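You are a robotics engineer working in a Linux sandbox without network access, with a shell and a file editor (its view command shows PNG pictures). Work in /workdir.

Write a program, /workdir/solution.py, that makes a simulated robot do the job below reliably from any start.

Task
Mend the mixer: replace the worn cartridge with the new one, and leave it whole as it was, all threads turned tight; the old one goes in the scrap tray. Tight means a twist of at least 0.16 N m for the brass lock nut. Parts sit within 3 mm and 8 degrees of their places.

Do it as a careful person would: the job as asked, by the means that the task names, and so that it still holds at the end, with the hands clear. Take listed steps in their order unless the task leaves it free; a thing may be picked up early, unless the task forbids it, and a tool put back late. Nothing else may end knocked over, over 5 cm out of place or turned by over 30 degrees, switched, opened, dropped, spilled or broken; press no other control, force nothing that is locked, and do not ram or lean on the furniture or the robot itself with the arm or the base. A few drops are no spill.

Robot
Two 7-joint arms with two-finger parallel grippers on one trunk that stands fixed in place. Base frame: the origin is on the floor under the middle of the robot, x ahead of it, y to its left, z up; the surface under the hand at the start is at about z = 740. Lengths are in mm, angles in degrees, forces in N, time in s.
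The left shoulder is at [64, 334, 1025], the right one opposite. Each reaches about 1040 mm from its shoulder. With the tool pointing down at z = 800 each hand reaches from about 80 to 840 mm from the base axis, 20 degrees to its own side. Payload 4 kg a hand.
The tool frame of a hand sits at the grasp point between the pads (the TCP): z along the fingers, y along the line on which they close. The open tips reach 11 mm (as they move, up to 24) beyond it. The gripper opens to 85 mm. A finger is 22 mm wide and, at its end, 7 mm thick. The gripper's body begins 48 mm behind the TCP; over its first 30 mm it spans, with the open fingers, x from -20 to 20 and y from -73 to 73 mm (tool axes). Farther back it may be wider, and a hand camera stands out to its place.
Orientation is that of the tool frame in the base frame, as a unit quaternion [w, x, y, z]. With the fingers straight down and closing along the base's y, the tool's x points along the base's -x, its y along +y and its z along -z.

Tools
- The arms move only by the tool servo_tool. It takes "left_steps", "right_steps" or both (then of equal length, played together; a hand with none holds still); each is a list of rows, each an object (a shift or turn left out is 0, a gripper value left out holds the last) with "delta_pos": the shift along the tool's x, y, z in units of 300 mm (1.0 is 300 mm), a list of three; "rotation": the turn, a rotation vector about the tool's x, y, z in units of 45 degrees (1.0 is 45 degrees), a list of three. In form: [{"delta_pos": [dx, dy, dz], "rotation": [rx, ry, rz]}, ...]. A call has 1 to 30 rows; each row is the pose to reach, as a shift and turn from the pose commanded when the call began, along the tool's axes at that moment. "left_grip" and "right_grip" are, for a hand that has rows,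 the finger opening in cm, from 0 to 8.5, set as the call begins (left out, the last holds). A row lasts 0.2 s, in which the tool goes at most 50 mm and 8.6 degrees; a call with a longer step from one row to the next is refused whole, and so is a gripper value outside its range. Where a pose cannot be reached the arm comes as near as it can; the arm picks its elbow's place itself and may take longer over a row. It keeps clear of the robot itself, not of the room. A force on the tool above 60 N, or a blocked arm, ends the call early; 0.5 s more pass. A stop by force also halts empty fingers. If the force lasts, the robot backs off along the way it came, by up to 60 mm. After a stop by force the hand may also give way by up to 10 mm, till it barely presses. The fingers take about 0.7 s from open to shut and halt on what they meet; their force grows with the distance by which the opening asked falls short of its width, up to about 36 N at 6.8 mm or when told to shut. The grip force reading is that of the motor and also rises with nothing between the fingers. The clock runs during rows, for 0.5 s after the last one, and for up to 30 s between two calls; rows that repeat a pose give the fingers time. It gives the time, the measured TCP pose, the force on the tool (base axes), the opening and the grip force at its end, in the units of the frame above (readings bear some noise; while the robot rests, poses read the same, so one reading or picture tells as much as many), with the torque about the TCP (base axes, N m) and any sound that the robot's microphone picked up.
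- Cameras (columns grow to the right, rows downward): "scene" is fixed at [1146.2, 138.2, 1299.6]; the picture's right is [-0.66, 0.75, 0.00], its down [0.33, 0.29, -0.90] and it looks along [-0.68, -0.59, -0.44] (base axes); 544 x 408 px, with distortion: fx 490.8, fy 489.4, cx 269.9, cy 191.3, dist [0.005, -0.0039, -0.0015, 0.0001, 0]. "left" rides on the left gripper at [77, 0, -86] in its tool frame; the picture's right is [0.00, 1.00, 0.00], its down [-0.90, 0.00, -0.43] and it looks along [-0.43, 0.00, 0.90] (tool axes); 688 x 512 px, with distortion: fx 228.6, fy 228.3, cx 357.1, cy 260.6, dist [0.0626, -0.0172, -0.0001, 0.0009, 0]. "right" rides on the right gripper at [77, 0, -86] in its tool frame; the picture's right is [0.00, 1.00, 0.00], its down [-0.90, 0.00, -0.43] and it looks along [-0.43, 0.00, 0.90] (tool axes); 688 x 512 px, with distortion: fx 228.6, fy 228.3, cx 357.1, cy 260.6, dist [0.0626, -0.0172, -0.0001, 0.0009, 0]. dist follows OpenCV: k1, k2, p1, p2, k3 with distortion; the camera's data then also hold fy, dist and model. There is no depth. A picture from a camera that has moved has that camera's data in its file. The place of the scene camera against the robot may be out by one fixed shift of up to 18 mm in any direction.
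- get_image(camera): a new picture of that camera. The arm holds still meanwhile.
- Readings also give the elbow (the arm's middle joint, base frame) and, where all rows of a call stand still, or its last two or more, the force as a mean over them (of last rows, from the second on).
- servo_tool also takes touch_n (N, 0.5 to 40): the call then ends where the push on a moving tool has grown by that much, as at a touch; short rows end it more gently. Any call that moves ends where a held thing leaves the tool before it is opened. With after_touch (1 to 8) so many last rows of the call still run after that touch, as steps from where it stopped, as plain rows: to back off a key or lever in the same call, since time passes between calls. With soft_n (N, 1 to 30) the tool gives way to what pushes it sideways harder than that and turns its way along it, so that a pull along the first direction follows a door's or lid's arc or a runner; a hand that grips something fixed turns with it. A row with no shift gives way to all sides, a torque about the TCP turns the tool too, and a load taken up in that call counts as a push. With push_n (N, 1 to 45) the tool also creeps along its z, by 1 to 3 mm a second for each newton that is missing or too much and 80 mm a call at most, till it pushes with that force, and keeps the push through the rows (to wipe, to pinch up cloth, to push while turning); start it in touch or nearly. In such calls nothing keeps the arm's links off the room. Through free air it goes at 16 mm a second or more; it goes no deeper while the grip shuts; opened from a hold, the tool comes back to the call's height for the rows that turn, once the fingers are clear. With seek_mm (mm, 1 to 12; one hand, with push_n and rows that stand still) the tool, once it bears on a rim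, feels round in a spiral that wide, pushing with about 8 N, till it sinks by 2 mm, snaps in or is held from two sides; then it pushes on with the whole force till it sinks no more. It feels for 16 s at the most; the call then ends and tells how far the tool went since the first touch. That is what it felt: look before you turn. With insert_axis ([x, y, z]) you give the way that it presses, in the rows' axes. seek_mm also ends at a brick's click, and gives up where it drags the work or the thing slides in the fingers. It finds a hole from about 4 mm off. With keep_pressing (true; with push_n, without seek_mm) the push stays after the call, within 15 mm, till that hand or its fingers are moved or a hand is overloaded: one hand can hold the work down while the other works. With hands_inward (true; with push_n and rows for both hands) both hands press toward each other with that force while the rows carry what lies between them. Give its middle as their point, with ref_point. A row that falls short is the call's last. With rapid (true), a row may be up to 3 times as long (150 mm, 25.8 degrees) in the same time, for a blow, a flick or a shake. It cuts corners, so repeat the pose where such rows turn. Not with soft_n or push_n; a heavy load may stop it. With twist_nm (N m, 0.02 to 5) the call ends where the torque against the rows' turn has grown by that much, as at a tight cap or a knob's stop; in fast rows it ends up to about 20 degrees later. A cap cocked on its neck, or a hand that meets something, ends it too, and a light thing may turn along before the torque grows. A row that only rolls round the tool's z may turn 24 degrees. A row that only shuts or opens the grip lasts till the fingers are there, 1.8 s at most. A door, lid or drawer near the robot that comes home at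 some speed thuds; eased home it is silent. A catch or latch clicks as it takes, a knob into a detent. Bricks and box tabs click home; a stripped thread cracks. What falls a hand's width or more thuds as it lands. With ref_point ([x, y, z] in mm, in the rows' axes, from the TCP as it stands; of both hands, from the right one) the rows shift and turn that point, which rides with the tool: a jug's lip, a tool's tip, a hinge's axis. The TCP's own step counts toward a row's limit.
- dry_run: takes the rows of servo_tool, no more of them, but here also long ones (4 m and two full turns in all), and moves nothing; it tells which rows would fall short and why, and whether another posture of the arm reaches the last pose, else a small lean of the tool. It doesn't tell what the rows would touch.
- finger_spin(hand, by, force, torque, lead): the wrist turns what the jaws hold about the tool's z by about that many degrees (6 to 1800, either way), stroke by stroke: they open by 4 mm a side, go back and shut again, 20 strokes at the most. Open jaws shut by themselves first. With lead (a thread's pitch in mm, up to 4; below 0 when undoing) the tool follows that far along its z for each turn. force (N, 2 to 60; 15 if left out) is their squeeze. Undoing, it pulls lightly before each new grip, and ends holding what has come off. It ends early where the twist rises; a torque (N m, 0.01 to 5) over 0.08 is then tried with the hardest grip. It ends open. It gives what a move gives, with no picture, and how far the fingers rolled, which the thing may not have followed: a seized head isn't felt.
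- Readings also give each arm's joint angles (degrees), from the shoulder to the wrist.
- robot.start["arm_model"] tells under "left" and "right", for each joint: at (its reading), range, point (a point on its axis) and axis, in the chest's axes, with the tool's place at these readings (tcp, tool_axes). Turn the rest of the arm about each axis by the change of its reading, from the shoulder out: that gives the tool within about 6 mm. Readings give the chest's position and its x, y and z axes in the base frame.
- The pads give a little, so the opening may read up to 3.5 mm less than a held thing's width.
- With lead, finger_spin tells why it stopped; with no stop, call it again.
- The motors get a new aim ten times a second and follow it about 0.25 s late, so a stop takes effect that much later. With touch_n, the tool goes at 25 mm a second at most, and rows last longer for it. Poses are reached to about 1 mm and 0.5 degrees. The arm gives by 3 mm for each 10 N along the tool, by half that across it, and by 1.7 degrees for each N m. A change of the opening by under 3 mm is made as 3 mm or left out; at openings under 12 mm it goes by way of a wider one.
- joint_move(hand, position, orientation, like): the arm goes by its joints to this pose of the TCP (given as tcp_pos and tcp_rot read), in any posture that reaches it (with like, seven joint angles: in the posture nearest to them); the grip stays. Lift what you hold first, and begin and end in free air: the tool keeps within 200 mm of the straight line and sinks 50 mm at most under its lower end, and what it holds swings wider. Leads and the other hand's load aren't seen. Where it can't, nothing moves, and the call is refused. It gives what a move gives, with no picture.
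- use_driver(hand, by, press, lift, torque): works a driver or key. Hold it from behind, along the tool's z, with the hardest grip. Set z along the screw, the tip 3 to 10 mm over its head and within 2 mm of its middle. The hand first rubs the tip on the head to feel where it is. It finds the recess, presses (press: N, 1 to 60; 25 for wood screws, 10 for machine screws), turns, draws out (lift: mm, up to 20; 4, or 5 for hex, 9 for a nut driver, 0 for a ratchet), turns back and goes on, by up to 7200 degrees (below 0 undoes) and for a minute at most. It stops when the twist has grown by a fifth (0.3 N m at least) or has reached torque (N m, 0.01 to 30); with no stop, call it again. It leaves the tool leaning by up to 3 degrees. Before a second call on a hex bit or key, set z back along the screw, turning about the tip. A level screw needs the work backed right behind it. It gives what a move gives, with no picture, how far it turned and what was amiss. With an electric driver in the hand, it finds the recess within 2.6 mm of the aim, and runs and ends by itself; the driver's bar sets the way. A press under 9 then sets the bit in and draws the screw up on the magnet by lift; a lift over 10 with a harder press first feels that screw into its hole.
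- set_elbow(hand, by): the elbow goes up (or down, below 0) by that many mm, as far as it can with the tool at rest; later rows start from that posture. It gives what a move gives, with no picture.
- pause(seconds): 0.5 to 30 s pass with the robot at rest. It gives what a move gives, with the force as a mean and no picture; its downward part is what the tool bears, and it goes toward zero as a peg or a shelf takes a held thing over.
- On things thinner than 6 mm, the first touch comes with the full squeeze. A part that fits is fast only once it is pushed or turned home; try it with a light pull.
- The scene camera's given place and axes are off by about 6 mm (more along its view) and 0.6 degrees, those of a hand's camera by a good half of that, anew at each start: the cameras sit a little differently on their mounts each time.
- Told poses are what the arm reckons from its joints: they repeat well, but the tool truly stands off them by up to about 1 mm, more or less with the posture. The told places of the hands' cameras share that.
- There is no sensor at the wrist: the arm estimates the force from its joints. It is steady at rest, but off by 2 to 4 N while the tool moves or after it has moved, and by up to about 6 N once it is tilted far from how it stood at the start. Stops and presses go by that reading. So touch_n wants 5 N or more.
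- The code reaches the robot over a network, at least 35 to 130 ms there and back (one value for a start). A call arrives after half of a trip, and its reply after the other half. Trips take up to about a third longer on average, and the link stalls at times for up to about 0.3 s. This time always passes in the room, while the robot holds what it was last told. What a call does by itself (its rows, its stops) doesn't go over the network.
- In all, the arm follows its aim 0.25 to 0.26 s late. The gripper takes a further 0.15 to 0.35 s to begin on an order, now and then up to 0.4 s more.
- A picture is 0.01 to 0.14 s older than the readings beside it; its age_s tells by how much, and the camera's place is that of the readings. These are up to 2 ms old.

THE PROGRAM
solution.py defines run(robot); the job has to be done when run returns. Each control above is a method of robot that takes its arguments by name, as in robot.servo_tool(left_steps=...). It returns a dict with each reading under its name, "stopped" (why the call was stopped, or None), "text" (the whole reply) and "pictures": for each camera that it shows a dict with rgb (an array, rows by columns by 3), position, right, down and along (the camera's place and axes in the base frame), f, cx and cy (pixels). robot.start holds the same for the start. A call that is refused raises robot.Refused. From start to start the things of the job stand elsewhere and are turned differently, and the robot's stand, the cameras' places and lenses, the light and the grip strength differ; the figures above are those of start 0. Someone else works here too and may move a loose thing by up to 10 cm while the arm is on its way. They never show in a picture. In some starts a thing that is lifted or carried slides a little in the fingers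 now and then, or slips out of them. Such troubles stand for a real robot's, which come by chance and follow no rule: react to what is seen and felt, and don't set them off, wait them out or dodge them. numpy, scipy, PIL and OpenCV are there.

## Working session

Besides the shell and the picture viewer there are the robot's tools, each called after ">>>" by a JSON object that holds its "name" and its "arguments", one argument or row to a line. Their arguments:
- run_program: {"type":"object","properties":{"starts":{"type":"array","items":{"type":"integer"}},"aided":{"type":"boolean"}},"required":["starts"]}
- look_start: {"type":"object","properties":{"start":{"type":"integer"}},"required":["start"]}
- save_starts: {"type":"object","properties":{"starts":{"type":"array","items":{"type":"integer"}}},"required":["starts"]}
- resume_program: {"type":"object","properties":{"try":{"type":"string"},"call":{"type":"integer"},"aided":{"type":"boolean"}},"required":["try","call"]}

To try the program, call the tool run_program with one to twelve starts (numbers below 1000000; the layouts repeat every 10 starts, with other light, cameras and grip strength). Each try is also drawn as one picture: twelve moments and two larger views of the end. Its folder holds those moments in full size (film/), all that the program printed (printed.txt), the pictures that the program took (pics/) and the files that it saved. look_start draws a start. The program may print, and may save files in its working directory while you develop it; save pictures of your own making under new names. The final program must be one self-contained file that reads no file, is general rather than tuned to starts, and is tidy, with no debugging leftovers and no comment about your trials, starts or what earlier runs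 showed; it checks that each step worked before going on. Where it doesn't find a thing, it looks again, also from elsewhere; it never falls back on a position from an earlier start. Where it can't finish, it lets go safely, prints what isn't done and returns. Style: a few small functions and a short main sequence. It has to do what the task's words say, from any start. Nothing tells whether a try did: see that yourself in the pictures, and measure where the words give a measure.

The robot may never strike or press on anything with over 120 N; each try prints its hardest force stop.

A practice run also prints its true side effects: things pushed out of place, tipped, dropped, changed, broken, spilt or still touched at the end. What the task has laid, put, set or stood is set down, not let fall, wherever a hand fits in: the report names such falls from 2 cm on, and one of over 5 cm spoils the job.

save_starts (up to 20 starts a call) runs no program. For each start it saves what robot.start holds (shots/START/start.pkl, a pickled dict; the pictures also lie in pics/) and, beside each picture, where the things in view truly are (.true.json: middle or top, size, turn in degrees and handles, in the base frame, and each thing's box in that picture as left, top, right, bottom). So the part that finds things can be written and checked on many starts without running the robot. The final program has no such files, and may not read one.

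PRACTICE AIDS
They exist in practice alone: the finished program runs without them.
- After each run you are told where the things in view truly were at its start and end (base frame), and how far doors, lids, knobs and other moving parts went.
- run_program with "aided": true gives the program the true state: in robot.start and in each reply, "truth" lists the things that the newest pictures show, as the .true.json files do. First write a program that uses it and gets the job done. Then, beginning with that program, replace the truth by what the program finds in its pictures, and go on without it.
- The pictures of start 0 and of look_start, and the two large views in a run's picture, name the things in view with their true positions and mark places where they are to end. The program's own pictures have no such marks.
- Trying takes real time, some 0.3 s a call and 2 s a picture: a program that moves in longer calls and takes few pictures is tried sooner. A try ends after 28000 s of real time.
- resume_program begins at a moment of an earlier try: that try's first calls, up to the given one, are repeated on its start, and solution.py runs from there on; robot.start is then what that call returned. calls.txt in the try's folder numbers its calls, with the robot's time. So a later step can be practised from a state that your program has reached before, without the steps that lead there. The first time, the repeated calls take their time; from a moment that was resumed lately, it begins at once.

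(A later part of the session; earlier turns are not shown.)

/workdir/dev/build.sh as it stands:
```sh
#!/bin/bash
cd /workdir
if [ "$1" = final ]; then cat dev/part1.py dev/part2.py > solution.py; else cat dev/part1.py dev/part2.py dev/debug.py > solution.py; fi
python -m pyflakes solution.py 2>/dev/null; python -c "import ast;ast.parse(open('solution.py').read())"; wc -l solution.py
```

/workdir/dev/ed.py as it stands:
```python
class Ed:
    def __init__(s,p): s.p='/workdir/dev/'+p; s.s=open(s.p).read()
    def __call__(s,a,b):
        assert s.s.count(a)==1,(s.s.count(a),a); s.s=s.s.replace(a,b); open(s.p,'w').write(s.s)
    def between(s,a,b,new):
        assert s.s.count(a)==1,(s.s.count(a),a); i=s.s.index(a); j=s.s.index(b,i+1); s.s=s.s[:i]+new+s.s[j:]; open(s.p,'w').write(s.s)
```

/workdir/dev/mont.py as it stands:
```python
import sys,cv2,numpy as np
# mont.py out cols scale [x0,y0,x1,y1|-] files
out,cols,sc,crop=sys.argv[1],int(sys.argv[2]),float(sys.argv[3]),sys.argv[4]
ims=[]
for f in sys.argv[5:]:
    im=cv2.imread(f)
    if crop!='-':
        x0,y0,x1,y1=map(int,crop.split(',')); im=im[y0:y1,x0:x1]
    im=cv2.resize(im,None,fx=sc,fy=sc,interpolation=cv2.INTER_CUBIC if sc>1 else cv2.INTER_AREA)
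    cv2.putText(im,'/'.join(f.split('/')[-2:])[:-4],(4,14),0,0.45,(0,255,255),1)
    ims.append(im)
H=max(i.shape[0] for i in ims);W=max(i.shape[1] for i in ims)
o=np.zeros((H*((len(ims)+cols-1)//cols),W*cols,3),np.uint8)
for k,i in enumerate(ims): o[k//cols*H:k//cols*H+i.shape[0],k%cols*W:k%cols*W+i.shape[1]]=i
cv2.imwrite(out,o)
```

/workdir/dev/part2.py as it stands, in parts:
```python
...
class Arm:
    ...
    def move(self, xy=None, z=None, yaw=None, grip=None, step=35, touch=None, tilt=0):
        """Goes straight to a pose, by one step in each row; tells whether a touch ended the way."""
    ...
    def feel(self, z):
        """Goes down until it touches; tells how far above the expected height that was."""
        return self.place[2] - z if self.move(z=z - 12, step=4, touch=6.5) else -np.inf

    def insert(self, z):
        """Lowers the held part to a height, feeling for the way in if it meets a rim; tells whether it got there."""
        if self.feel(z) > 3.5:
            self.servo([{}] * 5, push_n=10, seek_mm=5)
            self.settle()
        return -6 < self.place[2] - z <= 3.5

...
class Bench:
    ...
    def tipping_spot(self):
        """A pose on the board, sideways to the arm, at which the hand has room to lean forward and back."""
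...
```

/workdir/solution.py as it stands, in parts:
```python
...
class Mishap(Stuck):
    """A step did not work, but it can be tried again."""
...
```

```bash
cd /workdir/dev; python - <<'E'
from ed import Ed
e=Ed('part2.py')
e('''            if stopped or missed > 6:
                break
            if len(path) == count:
''','''            if stopped or missed > 20:
                break
            if len(path) == count and missed < 6:
''')
e.between('''    def feel(self, z):''','''    def insert(self, z):''','''    def feel(self, z, tilt=0):
        """Goes down until it touches; tells how far above the expected height that was."""
        before = np.inf
        while before - self.place[2] > 5 and (before == np.inf or self.place[2] > z + 18):
            before = self.place[2]
            if not self.move(z=z - 12, step=4, touch=6.5, tilt=tilt):
                return -np.inf
        return self.place[2] - z

''')
e.between('''    def feel(self, z, tilt=0):''','''    def insert(self, z):''','''    def feel(self, z, tilt=0):
        """Goes down until it touches, and again if that is far too early; tells how far above a height it was."""
        before = np.inf
        while self.move(z=z - 12, step=4, touch=6.5, tilt=tilt):
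            if not z + 18 < self.place[2] < before - 5:
                return self.place[2] - z
            before = self.place[2]
        return -np.inf

''')
e('''        self.places[part.name] = pose = self.tipping_spot()
        arm.move(pose, yaw=pose[3], tilt=tilt)
        arm.move(z=self.floor + part.hold - 12, step=4, touch=6.5, tilt=tilt)
        arm.release''','''        del self.places[part.name]
        pose = self.tipping_spot()
        arm.move(pose, yaw=pose[3], tilt=tilt)
        arm.move(z=self.floor + part.hold + 60, tilt=tilt)
        if abs(arm.feel(self.floor + part.hold, tilt)) > 18:
            raise Mishap(f'the {part.name} could not be set down')
        self.places[part.name] = pose
        arm.release''')
e('''        arm.move(z=self.floor + 15, step=4, touch=6.5, tilt=last)
''','''        arm.feel(self.floor + 27, last)
''')
e=Ed('debug.py')
e("lambda a, r, z: f'{r:.1f}'","lambda a, r, *z: f'{r:.1f}'")
e=Ed('far.py')
e("arm.move(z=bench.floor + part.hold - 12, step=4, touch=6.5, tilt=tilt)","arm.feel(bench.floor + part.hold, tilt)")
E
grep -n "def feel" -A10 part2.py; cd ..; dev/build.sh; cat dev/far.py >> solution.py
```

```text
134:    def feel(self, z, tilt=0):
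135-        """Goes down until it touches, and again if that is far too early; tells how far above a height it was."""
136-        before = np.inf
137-        while self.move(z=z - 12, step=4, touch=6.5, tilt=tilt):
138-            if not z + 18 < self.place[2] < before - 5:
139-                return self.place[2] - z
140-            before = self.place[2]
141-        return -np.inf
142-
143-    def insert(self, z):
144-        """Lowers the held part to a height, feeling for the way in if it meets a rim; tells whether it got there."""
1162 solution.py
```

>>> {"name": "run_program", "arguments": {
  "starts": [68,69,28],
  "aided": true
}}

```text
start 68: the program ran to its end; ended at 969 s after 389 calls; force stops 0; side effects: none; picture: runs/044_start68/film.png
truly, at the start (base frame, mm): new cartridge middle [682.0, 38.0, 796.0], turned -96.0 degrees; tap lever middle [721.0, 218.0, 913.0], turned -90.0 degrees; chrome shroud middle [721.0, 180.0, 877.0], turned -90.0 degrees; scrap tray top [605.0, -96.0, 755.0], turned 129.0 degrees
truly, at the end (base frame, mm): tap lever middle [721.0, 219.0, 913.0], turned -91.0 degrees; chrome shroud middle [721.0, 180.0, 877.0], turned -113.0 degrees; worn cartridge middle [607.0, -96.0, 800.0], turned -90.0 degrees; scrap tray top [605.0, -96.0, 755.0], turned 129.0 degrees

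start 69: the program ran to its end; ended at 921 s after 375 calls; force stops 0; side effects: none; picture: runs/044_start69/film.png
truly, at the start (base frame, mm): new cartridge middle [549.0, -289.0, 796.0], turned -134.0 degrees; tap lever middle [699.0, -320.0, 913.0], turned -135.0 degrees; chrome shroud middle [672.0, -347.0, 877.0], turned -135.0 degrees; scrap tray top [501.0, -448.0, 755.0], turned 41.0 degrees; scrap tray middle [501.0, -448.0, 763.0], turned -139.0 degrees
truly, at the end (base frame, mm): new cartridge middle [673.0, -348.0, 872.0], turned -136.0 degrees; tap lever middle [701.0, -321.0, 913.0], turned -136.0 degrees; chrome shroud middle [673.0, -347.0, 877.0], turned -135.0 degrees; worn cartridge middle [503.0, -447.0, 800.0], turned -135.0 degrees; scrap tray top [501.0, -448.0, 755.0], turned 41.0 degrees; scrap tray middle [501.0, -448.0, 763.0], turned -139.0 degrees

start 28: the program ran to its end; ended at 1265 s after 520 calls; force stops 0; side effects: none; picture: runs/044_start28/film.png
truly, at the start (base frame, mm): new cartridge middle [682.0, 38.0, 796.0], turned -96.0 degrees; tap lever middle [721.0, 218.0, 913.0], turned -90.0 degrees; chrome shroud middle [721.0, 180.0, 877.0], turned -90.0 degrees; scrap tray top [605.0, -96.0, 755.0], turned 129.0 degrees; mixer tap body middle [721.0, 217.0, 809.0], turned -90.0 degrees; blue work board middle [676.0, 210.0, 745.0], turned -90.0 degrees
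truly, at the end (base frame, mm): tap lever middle [721.0, 220.0, 913.0], turned -90.0 degrees; chrome shroud middle [721.0, 181.0, 877.0], turned 68.0 degrees; worn cartridge middle [606.0, -93.0, 800.0], turned -85.0 degrees
```

```bash
cd /workdir; for s in 68 69 28; do echo "#### $s"; grep  "INJECT\|=== \|Trying\|mended\|Given\|lean_over<\|grasp<draw_near\|release<draw\|thud\|feel [0-9][0-9]\|TRUE.*tilt [4-9]\|TRUE.*tilt [0-9][0-9]" runs/044_start$s/printed.txt | cut -c1-190; done
```

```text
#### 68
=== [0] step 1 after call 0: prepare tap
=== [56] step 2 after call 25: take_off lever
      . feel 12.4 
=== [79] step 3 after call 39: take_off shroud
=== [106] step 4 after call 53: take_off lock nut
=== [206] step 5 after call 88: take_off thrust ring
=== [235] step 6 after call 102: take worn cartridge
=== [250] step 7 after call 109: scrap worn cartridge
INJECT far new cartridge [770.3 560.6 750.8   0. ] 743 stale [695.4 589.1 750.8  90.5]
=== [325] step 8 after call 143: put_on new cartridge
[341.8] lean_over<hover l [779.  565.8 978. ] yaw -131.5 tilt 20 F [ 1.8 -1.1  2.1] T 0.01 open 58.4 J [ -9  57  21  31  -8  76 -30]   
[354.1] grasp<draw_near l [775.5 564.5 818.9] yaw -131.6 tilt 20 F [ 0.  -3.7  6.3] T 0.11 open 35.2 J [ -6  63  20  49  -8  53 -31] {'left_grip': 0.0}  
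[370.7] release<draw_near l [610.2 524.8 819.4] yaw 110.2 tilt 20 F [ 1.6 -0.5  2.3] T -0.10 open 55.6 J [-40  54 -20  72  -4  59  99] {'left_grip': 5.5}  
INJECT far thrust ring [780.8 436.6 750.8   0. ] 725 stale [712.7 411.3 750.8  90.4]
=== [454] step 9 after call 198: put_on thrust ring
[471.9] lean_over<hover l [786.4 438.5 978. ] yaw 158.6 tilt 15 F [-0.2 -1.1  3.2] T 0.11 open 57.6 J [-12  58   0  28  -8  83  33]   
[485.8] grasp<draw_near l [785.5 438.2 776.3] yaw 158.6 tilt 15 F [ 1.7 -0.3  2.9] T 0.25 open 34.8 J [-12  65   0  50 -10  54  38] {'left_grip': 0.0}  
[502.6] release<draw_near l [610.1 524.9 775.9] yaw 110.0 tilt 15 F [ 0.6 -0.4  2.9] T 0.02 open 54.9 J [-34  55 -13  74  -5  54 100] {'left_grip': 5.5}  
INJECT far lock nut [750.3 570.6 750.8   0. ] 728 stale [703.2 524.2 750.8  90.4]
=== [597] step 10 after call 260: put_on lock nut
[612.6] lean_over<hover l [756.1 573.2 977.7] yaw -130.5 tilt 16 F [2.  0.8 4.2] T 0.03 open 70.9 J [-14  57  10  29   0  81 -32]   
[626.7] grasp<draw_near l [753.6 571.8 789.4] yaw -130.5 tilt 16 F [ 0.5 -1.6  2.5] T 0.17 open 47.2 J [-12  63  10  51   0  53 -34] {'left_grip': 0.0}  
[644.3] release<draw_near l [610.  525.  789.8] yaw 110.5 tilt 16 F [ 1.1 -0.2  4.3] T 0.03 open 68.8 J [-40  56 -25  73   6  55  92] {'left_grip': 6.8}  
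INJECT far shroud [778.1 480.6 750.8   0. ] 730 stale [728.2 514.4 750.8  90.5]
=== [846] step 11 after call 334: put_on shroud
[861.0] lean_over<hover l [784.6 482.7 978. ] yaw -137.7 tilt 16 F [ 0.  -1.5  3.9] T 0.12 open 73.6 J [ -7  57   5  29   5  80 -33]   
[875.1] grasp<draw_near l [780.5 480.3 790.8] yaw -137.7 tilt 16 F [0.9 0.5 4.8] T 0.12 open 52.8 J [ -6  63   6  51   5  53 -37] {'left_grip': 0.0}  
[893.1] release<draw_near l [599.  364.5 791.2] yaw 94.0 tilt 16 F [1.  0.2 1.9] T 0.09 open 73.6 J [-31  54 -34  83  14  50  86] {'left_grip': 7.3}  
INJECT none
=== [931] step 12 after call 371: put_on lever
The mixer is mended.
#### 69
=== [0] step 1 after call 0: prepare tap
=== [64] step 2 after call 26: take_off lever
=== [92] step 3 after call 42: take_off shroud
=== [118] step 4 after call 56: take_off lock nut
=== [210] step 5 after call 91: take_off thrust ring
=== [245] step 6 after call 107: take worn cartridge
=== [266] step 7 after call 115: scrap worn cartridge
INJECT far new cartridge [806.1 -62.3 750.8   0. ] 796 stale [715.1 -83.  750.8  45.1]
=== [344] step 8 after call 150: put_on new cartridge
[364.6] lean_over<hover r [814.  -57.7 977.8] yaw -134.9 tilt 30 F [-0.7 -0.2 -0.9] T 0.07 open 55.6 J [  3  61 -44  36  27  63  20]   
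[377.2] grasp<draw_near r [806.6 -61.3 817.9] yaw -135.1 tilt 31 F [-2.2 -0.1 -0.6] T -0.07 open 34.3 J [ -1  68 -42  53  31  41  17] {'right_grip': 0.0}  
[393.6] release<draw_near r [ 516.9 -303.   818.2] yaw -126.1 tilt 30 F [ 0.3 -0.9 -0.3] T 0.20 open 55.1 J [-50  48 -52 118  29  16  40] {'right_grip': 5.5}  
INJECT far thrust ring [785.9 -61.3 750.8   0. ] 777 stale [713.2 -81.4 750.8  45.1]
=== [487] step 9 after call 211: put_on thrust ring
[535.6] lean_over<hover r [794.  -58.4 977.3] yaw -135.1 tilt 26 F [-1.9 -0.9 -1. ] T -0.01 open 57.7 J [  9  58 -27  34  13  67  23]   
[548.5] grasp<draw_near r [788.  -60.5 776.2] yaw -134.9 tilt 26 F [-0.6  1.4  1.3] T -0.10 open 34.8 J [  5  67 -27  54  16  39  23] {'right_grip': 0.0}  
[565.7] release<draw_near r [ 518.  -303.6  776.3] yaw -125.9 tilt 26 F [-2.7 -1.8  0.4] T -0.02 open 55.6 J [-38  47 -36 117   9  11  58] {'right_grip': 5.5}  
INJECT none
=== [595] step 10 after call 262: put_on lock nut
INJECT none
=== [735] step 11 after call 296: put_on shroud
INJECT far lever [ 771.5 -144.8  750.8    0. ] 738 stale [ 689.6 -107.5  750.8   44.8]
=== [836] step 12 after call 339: put_on lever
[849.4] lean_over<hover r [ 778.9 -140.7  977.7] yaw 165.1 tilt 18 F [-0.7  0.3 -0.2] T 0.02 open 64.7 J [ 24  55  18  34  -6  76 -29]   
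[862.6] grasp<draw_near r [ 775.9 -139.4  776.7] yaw 165.2 tilt 18 F [-0.2  0.2 -0.3] T 0.15 open 41.1 J [ 25  64  17  53  -7  49 -31] {'right_grip': 0.0}  
[880.9] release<draw_near r [ 472.6 -594.3  776.8] yaw -142.3 tilt 18 F [-0.8  0.6  2.6] T 0.13 open 62.4 J [-49  44  -8 102 -24  34 101] {'right_grip': 6.2}  
The mixer is mended.
#### 28
=== [0] step 1 after call 0: prepare tap
=== [52] step 2 after call 24: take_off lever
=== [77] step 3 after call 39: take_off shroud
=== [104] step 4 after call 54: take_off lock nut
=== [201] step 5 after call 90: take_off thrust ring
=== [232] step 6 after call 106: take worn cartridge
=== [247] step 7 after call 113: scrap worn cartridge
INJECT far new cartridge [774.3 503.3 751.8   0. ] 738 stale [687.3 466.6 751.8  90.2]
=== [321] step 8 after call 149: put_on new cartridge
[335.2] lean_over<hover l [787.3 513.6 978.4] yaw 163.9 tilt 20 F [ 1.7 -2.5 -0.6] T 0.07 open 58.3 J [-18  56   2  33 -13  75  37]   
[348.0] grasp<draw_near l [777.6 510.6 819.2] yaw 163.8 tilt 20 F [-0.3 -0.6  2.9] T 0.01 open 34.4 J [-19  60   1  54 -16  50  44] {'left_grip': 0.0}  
[363.1] release<draw_near l [607.8 513.1 823.1] yaw 107.9 tilt 20 F [-1.1 -1.   1. ] T 0.13 open 55.2 J [-36  52 -14  72 -10  60 105] {'left_grip': 5.5}  
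INJECT far thrust ring [757.3 518.8 751.8   0. ] 725 stale [695.5 538.  751.8  90.3]
=== [448] step 9 after call 206: put_on thrust ring
[463.2] lean_over<hover l [764.8 523.2 978.9] yaw -135.1 tilt 15 F [ 0.1 -0.7 -0.5] T -0.02 open 58.3 J [ -9  56  11  32  -1  80 -31]   
[476.1] grasp<draw_near l [761.  521.  777.1] yaw -135.0 tilt 15 F [ 1.3 -2.1  1.1] T 0.18 open 34.4 J [ -8  63  10  53  -1  51 -33] {'left_grip': 0.0}  
[494.3] release<draw_near l [608.  513.4 776.8] yaw 107.9 tilt 15 F [ 0.2 -1.5  0.3] T 0.08 open 55.6 J [-39  57 -24  74   6  53  93] {'left_grip': 5.5}  
INJECT failed the lock nut is not in the fingers
=== [559] step 10 after call 252: put_on lock nut
        TRUE brass lock nut [661.0, 333.0, 775.0] yaw -50.0 tilt 90 [741.0, 808.0]
        TRUE brass lock nut [647.0, 349.0, 774.0] yaw -50.0 tilt 90 [746.0, 802.0]
        TRUE brass lock nut [606.0, 370.0, 772.0] yaw 173.0 tilt 180 [751.0, 793.0]
        TRUE brass lock nut [605.0, 378.0, 775.0] yaw 4.0 tilt 90 [747.0, 802.0]
Trying again: the lock nut is not in the fingers.
Trying again: the lock nut is not in the fingers.
INJECT far shroud [770.1 500.5 751.8   0. ] 733 stale [683.7 489.9 751.8  90.3]
=== [1139] step 11 after call 464: put_on shroud
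[1154.8] lean_over<hover l [776.7 503.1 978.7] yaw -136.6 tilt 17 F [ 1.  -0.5 -2. ] T 0.16 open 76.3 J [ -8  55   8  33   2  77 -32]   
[1169.1] grasp<draw_near l [773.6 500.5 792.5] yaw -136.7 tilt 17 F [-1.1 -0.3  4.2] T 0.02 open 52.8 J [ -7  62   7  54   4  50 -36] {'left_grip': 0.0}  
[1187.2] release<draw_near l [604.9 372.4 792.3] yaw 94.0 tilt 17 F [-0.1 -0.7 -0.3] T 0.02 open 73.6 J [-32  55 -33  81  12  52  89] {'left_grip': 7.3}  
INJECT none
=== [1226] step 12 after call 502: put_on lever
The mixer is mended.
```

```bash
cd /workdir; grep -v "search \|fit " runs/044_start68/printed.txt | grep -B8 -A6 "feel 12.4" | sed 's/ J \[[^]]*\]//' | cut -c1-220; echo ======; grep -v "search \|fit " runs/044_start28/printed.txt | grep -B7 -A3 "Trying again" | sed 's/ J \[[^]]*\]//' | cut -c1-260
```

```text
[63.5] lift_off<take l [721.2 180.6 958.3] yaw 90.3 F [-0.1 -0.3  1.5] T -0.05 open 62.4   
[65.7] lift_off<take l [721.3 181.1 927.6] yaw 90.3 F [ 1.4 -2.2  5. ] T 0.03 open 62.4 {'touch_n': 10}  
[67.4] grasp<lift_off l [721.2 180.7 927.7] yaw 90.3 F [ 1.5 -2.1  4.9] T 0.01 open 42.0 {'left_grip': 0.0}  
[69.4] lift_off<take l [720.8 180.6 977.1] yaw 90.3 F [-0.6 -0.3  1.4] T -0.15 open 42.0   
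      . free_spot lever [590.8 180.8 750.8  90.4] 
[71.4] travel<set_down l [590.  180.8 977.8] yaw 90.3 F [ 2.  -1.1  1.2] T 0.14 open 42.0   
[73.2] travel<set_down l [591.3 181.2 806.8] yaw 90.3 F [ 0.6 -1.6 -0.3] T -0.08 open 42.0   
[75.2] feel<new l [591.3 181.5 789.2] yaw 90.3 F [-0.3 -0.6  0.5] T -0.03 open 42.0 {'touch_n': 6.5} STOP row 7 (left hand): TOUCH 
      . feel 12.4 
[76.4] release<set_down l [591.3 181.6 789.3] yaw 90.3 F [-0.2 -0.5  1.1] T -0.03 open 62.0 {'left_grip': 6.2}  
[77.6] set_down<park l [591.1 181.  821.4] yaw 90.3 F [2.5 0.4 1.4] T -0.07 open 62.0   
[79.1] travel<hover l [591.3 181.1 820.4] yaw 90.3 F [ 1.2 -0.2  0.9] T 0.04 open 64.7 {'left_grip': 6.4}  
        TRUE tap lever [591.0, 217.0, 763.0] yaw -90.0 tilt 0 [751.0, 776.0]
[79.1] look v012_inspect_locate
      . spot lever [590.6 178.6 750.8  89.8] 0.97 ERR [-0.4 -0.4 -0.2] tilt 0.0 yaw -0.2 
======
[775.4] travel<lift l [605.6 374.7 978.6] yaw -89.8 F [ 0.   0.6 -0.2] T 0.11 open 71.2   
[782.0] lift<pick l [604.9 375.1 834.1] yaw -90.0 F [ 1.1 -1.8 -0.6] T 0.23 open 71.2 {'touch_n': 10}  
[784.6] lift<pick l [604.9 375.5 789.2] yaw -89.5 F [ 0.2 -0.8  1. ] T 0.07 open 71.2 {'touch_n': 10}  
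[786.5] grasp<lift l [605.1 375.4 790. ] yaw -89.5 F [-0.4 -2.1  0. ] T 0.01 open 47.2 {'left_grip': 0.0}  
[788.0] lift<pick l [605.1 375.5 820.3] yaw -89.5 F [-0.5  1.2 -2.2] T 0.01 open 47.2   
      . free_spot lock nut [640.4  42.2 751.8  90.4] 
[789.6] rise<travel l [605.2 375.2 931.8] yaw -89.4 F [-0.8 -1.1  1.3] T 0.03 open 7.2  STOP row 4 (left hand): the held thing left the tool; the commanded pose is now the measured one 
Trying again: the lock nut is not in the fingers.
[791.2] release l [605.2 375.4 931.6] yaw -89.4 F [-0.6  0.9  0.2] T -0.05 open 68.8 {'left_grip': 6.8}  
[793.0]  l [605.1 375.3 978.8] yaw -89.4 F [ 0.  -2.1 -2.8] T -0.03 open 68.8   
[798.0] travel<view_tap l [705.9 199.7 978.4] yaw 105.8 F [ 0.3 -0.2  0.8] T 0.16 open 68.4 {'left_grip': 6.8}  
--
[825.8] travel<lift l [607.  374.3 979. ] yaw 90.5 F [ 0.8 -1.8  0. ] T 0.10 open 71.5   
[832.4] lift<pick l [607.3 374.  834.7] yaw 90.6 F [-0.6  0.   0.7] T 0.13 open 71.5 {'touch_n': 10}  
[835.0] lift<pick l [607.1 373.9 789.6] yaw 90.5 F [-0.5  0.3  0.8] T 0.13 open 71.5 {'touch_n': 10}  
[836.9] grasp<lift l [607.3 373.9 790. ] yaw 90.5 F [0.4 1.1 2. ] T 0.11 open 47.2 {'left_grip': 0.0}  
[838.3] lift<pick l [607.1 374.1 819.6] yaw 90.6 F [-0.6 -1.4 -2.7] T -0.13 open 47.2   
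      . free_spot lock nut [640.4  42.2 751.8  90.5] 
[839.8] rise<travel l [607.4 374.6 916.1] yaw 90.5 F [ 0.3 -0.5 -1. ] T 0.21 open 15.6  STOP row 4 (left hand): the held thing left the tool; the commanded pose is now the measured one 
Trying again: the lock nut is not in the fingers.
[841.4] release l [607.5 374.6 916.5] yaw 90.5 F [ 0.5 -0.7 -0.8] T 0.20 open 68.0 {'left_grip': 6.8}  
[843.5]  l [607.5 374.1 976.6] yaw 90.5 F [-1.9  0.6 -0.3] T 0.04 open 68.0   
[844.6] rise<travel l [607.2 374.1 978.3] yaw 90.5 F [-1.4 -0.1 -0.8] T -0.04 open 68.0   
```

```bash
cd /workdir; dev/build.sh final; cp solution.py dev/solution_final_b.py; grep -c "truth\|open(\|imwrite\|debug\|INJECT" solution.py; diff dev/solution_final_a.py solution.py; awk 'length>130' solution.py | wc -l
```

```text
1068 solution.py
0
402c402
<             if stopped or missed > 6:
---
>             if stopped or missed > 20:
404c404
<             if len(path) == count:
---
>             if len(path) == count and missed < 6:
418,420c418,425
<     def feel(self, z):
<         """Goes down until it touches; tells how far above the expected height that was."""
<         return self.place[2] - z if self.move(z=z - 12, step=4, touch=6.5) else -np.inf
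---
>     def feel(self, z, tilt=0):
>         """Goes down until it touches, and again if that is far too early; tells how far above a height it was."""
>         before = np.inf
>         while self.move(z=z - 12, step=4, touch=6.5, tilt=tilt):
>             if not z + 18 < self.place[2] < before - 5:
>                 return self.place[2] - z
>             before = self.place[2]
>         return -np.inf
480a486,488
>     def nearer(self, xy):
>         return min(self.arms, key=lambda arm: apart(xy, arm.shoulder))
> 
523c531
<         self.switch(min(self.arms, key=lambda arm: apart(self.tap, arm.shoulder)))
---
>         self.switch(self.nearer(self.tap))
694a703,704
>         if not any(one.reaches(pose, z) for one in self.arms):
>             return not held and self.lean_over(self.forms[thing.name], pose)
696,697d705
<         if not arm.reaches(pose, z):
<             return False
705a714,726
>     def lean_over(self, part, pose):
>         """Leans the nearer hand outward over a place that no upright hand reaches; tells whether it could."""
>         arm, z = self.nearer(pose), self.floor + TRAVEL
>         lack = apart(pose, arm.shoulder) - arm.span(z)
>         if not 0 < lack < 160:
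>             return False
>         self.switch(arm)
>         outward = arm.azimuth(pose) + 180
>         yaw = outward + np.clip(aligned(self.clear_yaw(part, pose) - outward, 0), -30, 30)
>         self.travel(pose, z, yaw, part.width + 22)
>         arm.move(pose, tilt=np.degrees(np.arcsin((lack + 15) / WRIST / unit(yaw - outward)[0])))
>         return True
> 
732c753
<                     self.switch(min(self.arms, key=lambda one: apart(one.shoulder, station)))
---
>                     self.switch(self.nearer(station))
739c760
<         """Picks a part off the board; one that has fallen over is first rolled clear and stood up."""
---
>         """Picks a part off the board; where need be, it is first drawn near, rolled clear or stood up."""
745,750c766,772
<             if form.fallen and form.marks and self.roll_clear(form, pose):
<                 continue
<             self.lift(form, pose)
<             if not form.fallen:
<                 return
<             top = self.tip_over(backward=abs(self.held_turn) > 90)
---
>             if self.arm.aim_tilt > 3:
>                 self.draw_near(form, pose)
>             elif not (form.fallen and form.marks and self.roll_clear(form, pose)):
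>                 self.lift(form, pose)
>                 if not form.fallen:
>                     return
>                 top = self.tip_over(backward=abs(self.held_turn) > 90)
752a775,792
>     def draw_near(self, part, pose):
>         """Carries the part that the hand leans over to where an upright hand can take it."""
>         arm, tilt = self.arm, self.arm.aim_tilt
>         arm.move(pose[:2] + tilt / 4 * unit(arm.yaw), tilt=tilt)
>         if arm.move(z=pose[2] + part.hold, step=5, touch=10, tilt=tilt):
>             raise Mishap(f'the fingers met something on their way to the {part.name}')
>         arm.grasp(part)
>         arm.move(z=self.floor + TRAVEL, step=10, tilt=tilt)
>         del self.places[part.name]
>         pose = self.tipping_spot()
>         arm.move(pose, yaw=pose[3], tilt=tilt)
>         arm.move(z=self.floor + part.hold + 60, tilt=tilt)
>         if abs(arm.feel(self.floor + part.hold, tilt)) > 18:
>             raise Mishap(f'the {part.name} could not be set down')
>         self.places[part.name] = pose
>         arm.release(part.width + 20)
>         arm.move(z=self.floor + TRAVEL, tilt=tilt)
> 
809c849
<         arm.move(z=self.floor + 15, step=4, touch=6.5, tilt=last)
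---
>         arm.feel(self.floor + 27, last)
1001c1041
<             bench.arm.move(z=min(bench.arm.aim[2] + 60, bench.floor + TRAVEL), step=10)
---
>             bench.arm.move(z=min(bench.arm.aim[2] + 60, bench.floor + TRAVEL), step=10, tilt=bench.arm.aim_tilt)
0
```

>>> {"name": "run_program", "arguments": {
  "starts": [120,121,122,123,124]
}}

```text
start 120: the program ran to its end; ended at 132 s after 61 calls; force stops 0; side effects: none; picture: runs/045_start120/film.png
truly, at the start (base frame, mm): new cartridge middle [477.0, -357.0, 796.0], turned -7.0 degrees; tap lever middle [699.0, -320.0, 913.0], turned -135.0 degrees; chrome shroud middle [672.0, -347.0, 877.0], turned -135.0 degrees; scrap tray top [465.0, -513.0, 755.0], turned 30.0 degrees; scrap tray middle [465.0, -513.0, 763.0], turned -150.0 degrees; blue work board middle [662.0, -294.0, 745.0], turned -135.0 degrees; mixer tap body middle [699.0, -321.0, 809.0], turned -135.0 degrees
truly, at the end (base frame, mm): new cartridge middle [477.0, -357.0, 796.0], turned -7.0 degrees; tap lever middle [660.0, -242.0, 763.0], turned 49.0 degrees; brass lock nut middle [672.0, -347.0, 875.0], turned -135.0 degrees; chrome shroud middle [672.0, -347.0, 877.0], turned -135.0 degrees; worn cartridge middle [672.0, -348.0, 872.0], turned -135.0 degrees; scrap tray top [465.0, -513.0, 755.0], turned 30.0 degrees; scrap tray middle [465.0, -513.0, 763.0], turned -150.0 degrees
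Trying again: the lever is not in the fingers.
Given up: the lever was not found on the board within reach.
Not done: take_off lever.
Not done: take_off shroud.
Not done: take_off lock nut.
Not done: take_off thrust ring.
Not done: take worn cartridge.
Not done: scrap worn cartridge.
Not done: put_on new cartridge.
Not done: put_on thrust ring.
Not done: put_on lock nut.
Not done: put_on shroud.
Not done: put_on lever.

start 121: the program ran to its end; ended at 511 s after 222 calls; force stops 0; side effects: none; picture: runs/045_start121/film.png
truly, at the start (base frame, mm): new cartridge middle [399.0, 22.0, 796.0], turned -100.0 degrees; tap lever middle [521.0, 218.0, 913.0], turned -90.0 degrees; chrome shroud middle [521.0, 180.0, 877.0], turned -90.0 degrees; scrap tray top [514.0, -68.0, 755.0], turned -134.0 degrees; mixer tap body middle [521.0, 217.0, 809.0], turned -90.0 degrees; scrap tray middle [514.0, -68.0, 763.0], turned 46.0 degrees; blue work board middle [476.0, 210.0, 745.0], turned -90.0 degrees
truly, at the end (base frame, mm): tap lever middle [520.0, 219.0, 913.0], turned -87.0 degrees; chrome shroud middle [521.0, 180.0, 877.0], turned -90.0 degrees; worn cartridge middle [517.0, -67.0, 800.0], turned -91.0 degrees; scrap tray top [514.0, -68.0, 755.0], turned -134.0 degrees
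The mixer is mended.

start 122: the program ran to its end; ended at 828 s after 364 calls; force stops 0; side effects: none; picture: runs/045_start122/film.png
truly, at the start (base frame, mm): new cartridge middle [397.0, -87.0, 796.0], turned -63.0 degrees; tap lever middle [521.0, 218.0, 913.0], turned -90.0 degrees; chrome shroud middle [521.0, 180.0, 877.0], turned -90.0 degrees; scrap tray top [496.0, -120.0, 755.0], turned 90.0 degrees; scrap tray middle [496.0, -120.0, 763.0], turned -90.0 degrees; mixer tap body middle [521.0, 217.0, 809.0], turned -90.0 degrees; blue work board middle [476.0, 210.0, 745.0], turned -90.0 degrees; mixer leaflet middle [760.0, 119.0, 873.0], turned -85.0 degrees
truly, at the end (base frame, mm): tap lever middle [520.0, 219.0, 913.0], turned -89.0 degrees; chrome shroud middle [521.0, 180.0, 877.0], turned -83.0 degrees; worn cartridge middle [497.0, -119.0, 800.0], turned -75.0 degrees; scrap tray top [496.0, -120.0, 755.0], turned 90.0 degrees
Trying again: the shroud is not in the fingers.
Trying again: the lever is not in the fingers.
The mixer is mended.

start 123: the program ran to its end; ended at 523 s after 220 calls; force stops 0; side effects: none; picture: runs/045_start123/film.png
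truly, at the start (base frame, mm): new cartridge middle [576.0, -145.0, 796.0], turned 130.0 degrees; tap lever middle [571.0, 68.0, 913.0], turned -90.0 degrees; chrome shroud middle [571.0, 30.0, 877.0], turned -90.0 degrees; scrap tray top [546.0, -270.0, 755.0], turned 90.0 degrees; mixer tap body middle [571.0, 67.0, 809.0], turned -90.0 degrees; blue work board middle [526.0, 60.0, 745.0], turned -90.0 degrees; scrap tray middle [546.0, -270.0, 763.0], turned -90.0 degrees
truly, at the end (base frame, mm): new cartridge middle [571.0, 30.0, 872.0], turned 130.0 degrees; tap lever middle [571.0, 69.0, 913.0], turned -90.0 degrees; chrome shroud middle [571.0, 30.0, 877.0], turned -89.0 degrees; worn cartridge middle [545.0, -267.0, 800.0], turned -90.0 degrees; scrap tray top [546.0, -270.0, 755.0], turned 90.0 degrees; scrap tray middle [546.0, -270.0, 763.0], turned -90.0 degrees
The mixer is mended.

start 124: the program ran to its end; ended at 151 s after 76 calls; force stops 0; side effects: none; picture: runs/045_start124/film.png
truly, at the start (base frame, mm): new cartridge middle [357.0, -45.0, 796.0], turned -102.0 degrees; tap lever middle [521.0, 218.0, 913.0], turned -90.0 degrees; chrome shroud middle [521.0, 180.0, 877.0], turned -90.0 degrees; scrap tray top [496.0, -120.0, 755.0], turned 90.0 degrees; scrap tray middle [496.0, -120.0, 763.0], turned -90.0 degrees; mixer tap body middle [521.0, 217.0, 809.0], turned -90.0 degrees; blue work board middle [476.0, 210.0, 745.0], turned -90.0 degrees
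truly, at the end (base frame, mm): new cartridge middle [357.0, -45.0, 796.0], turned -102.0 degrees; tap lever middle [485.0, 210.0, 808.0], turned -140.0 degrees; chrome shroud middle [521.0, 180.0, 877.0], turned -90.0 degrees; worn cartridge middle [521.0, 180.0, 872.0], turned -90.0 degrees; scrap tray top [496.0, -120.0, 755.0], turned 90.0 degrees
Trying again: the lever is not in the fingers.
Given up: the lever was not found on the board within reach.
Not done: take_off lever.
Not done: take_off shroud.
Not done: take_off lock nut.
Not done: take_off thrust ring.
Not done: take worn cartridge.
Not done: scrap worn cartridge.
Not done: put_on new cartridge.
Not done: put_on thrust ring.
Not done: put_on lock nut.
Not done: put_on shroud.
Not done: put_on lever.
```

```bash
cd /workdir; for s in 120 124; do ls runs/045_start$s/pics/*.png | xargs -n1 basename | tr '\n' ' '; echo; sed -n 24,45p runs/045_start$s/calls.txt | tr '\n' ';'; echo; done; python dev/mont.py /tmp/m.png 3 0.8 - $(ls runs/045_start120/pics/*.png | sed -n 15,20p) $(ls runs/045_start124/pics/*.png | sed -n 15,20p)
```

```text
000_left.png 000_right.png 000_scene.png 007_right.png 010_right.png 016_right.png 020_right.png 022_right.png 025_right.png 027_right.png 031_right.png 032_right.png 035_right.png 036_right.png 046_right.png 047_right.png 050_right.png 052_right.png 056_right.png 058_right.png 061_right.png 063_right.png 066_right.png 068_right.png 071_right.png 073_right.png 076_right.png 
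24 61.5 s get_image;25 63.0 s get_image;26 65.4 s servo_tool;27 65.6 s get_image;28 67.0 s get_image;29 68.8 s servo_tool;30 71.0 s servo_tool;31 73.0 s servo_tool;32 75.0 s servo_tool;33 76.6 s servo_tool;34 78.2 s servo_tool;35 80.0 s servo_tool;36 80.1 s get_image;37 81.9 s get_image;38 83.4 s servo_tool;39 83.5 s get_image;40 85.0 s servo_tool;41 85.1 s get_image;42 86.4 s servo_tool;43 89.7 s servo_tool;44 89.8 s get_image;45 93.5 s servo_tool;
000_left.png 000_right.png 000_scene.png 007_left.png 010_left.png 016_left.png 020_left.png 022_left.png 025_left.png 027_left.png 031_left.png 032_left.png 035_left.png 036_left.png 046_left.png 047_left.png 050_left.png 052_left.png 056_left.png 058_left.png 061_left.png 063_left.png 066_left.png 069_left.png 073_left.png 076_left.png 080_left.png 086_left.png 091_left.png 095_left.png 
24 49.4 s get_image;25 50.6 s get_image;26 52.8 s servo_tool;27 52.9 s get_image;28 54.6 s get_image;29 56.5 s servo_tool;30 58.5 s servo_tool;31 60.4 s servo_tool;32 62.0 s servo_tool;33 63.5 s servo_tool;34 64.5 s servo_tool;35 65.5 s servo_tool;36 65.5 s get_image;37 67.3 s get_image;38 68.8 s servo_tool;39 68.8 s get_image;40 70.3 s servo_tool;41 70.3 s get_image;42 71.5 s servo_tool;43 74.6 s servo_tool;44 74.7 s get_image;45 78.8 s servo_tool;
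```

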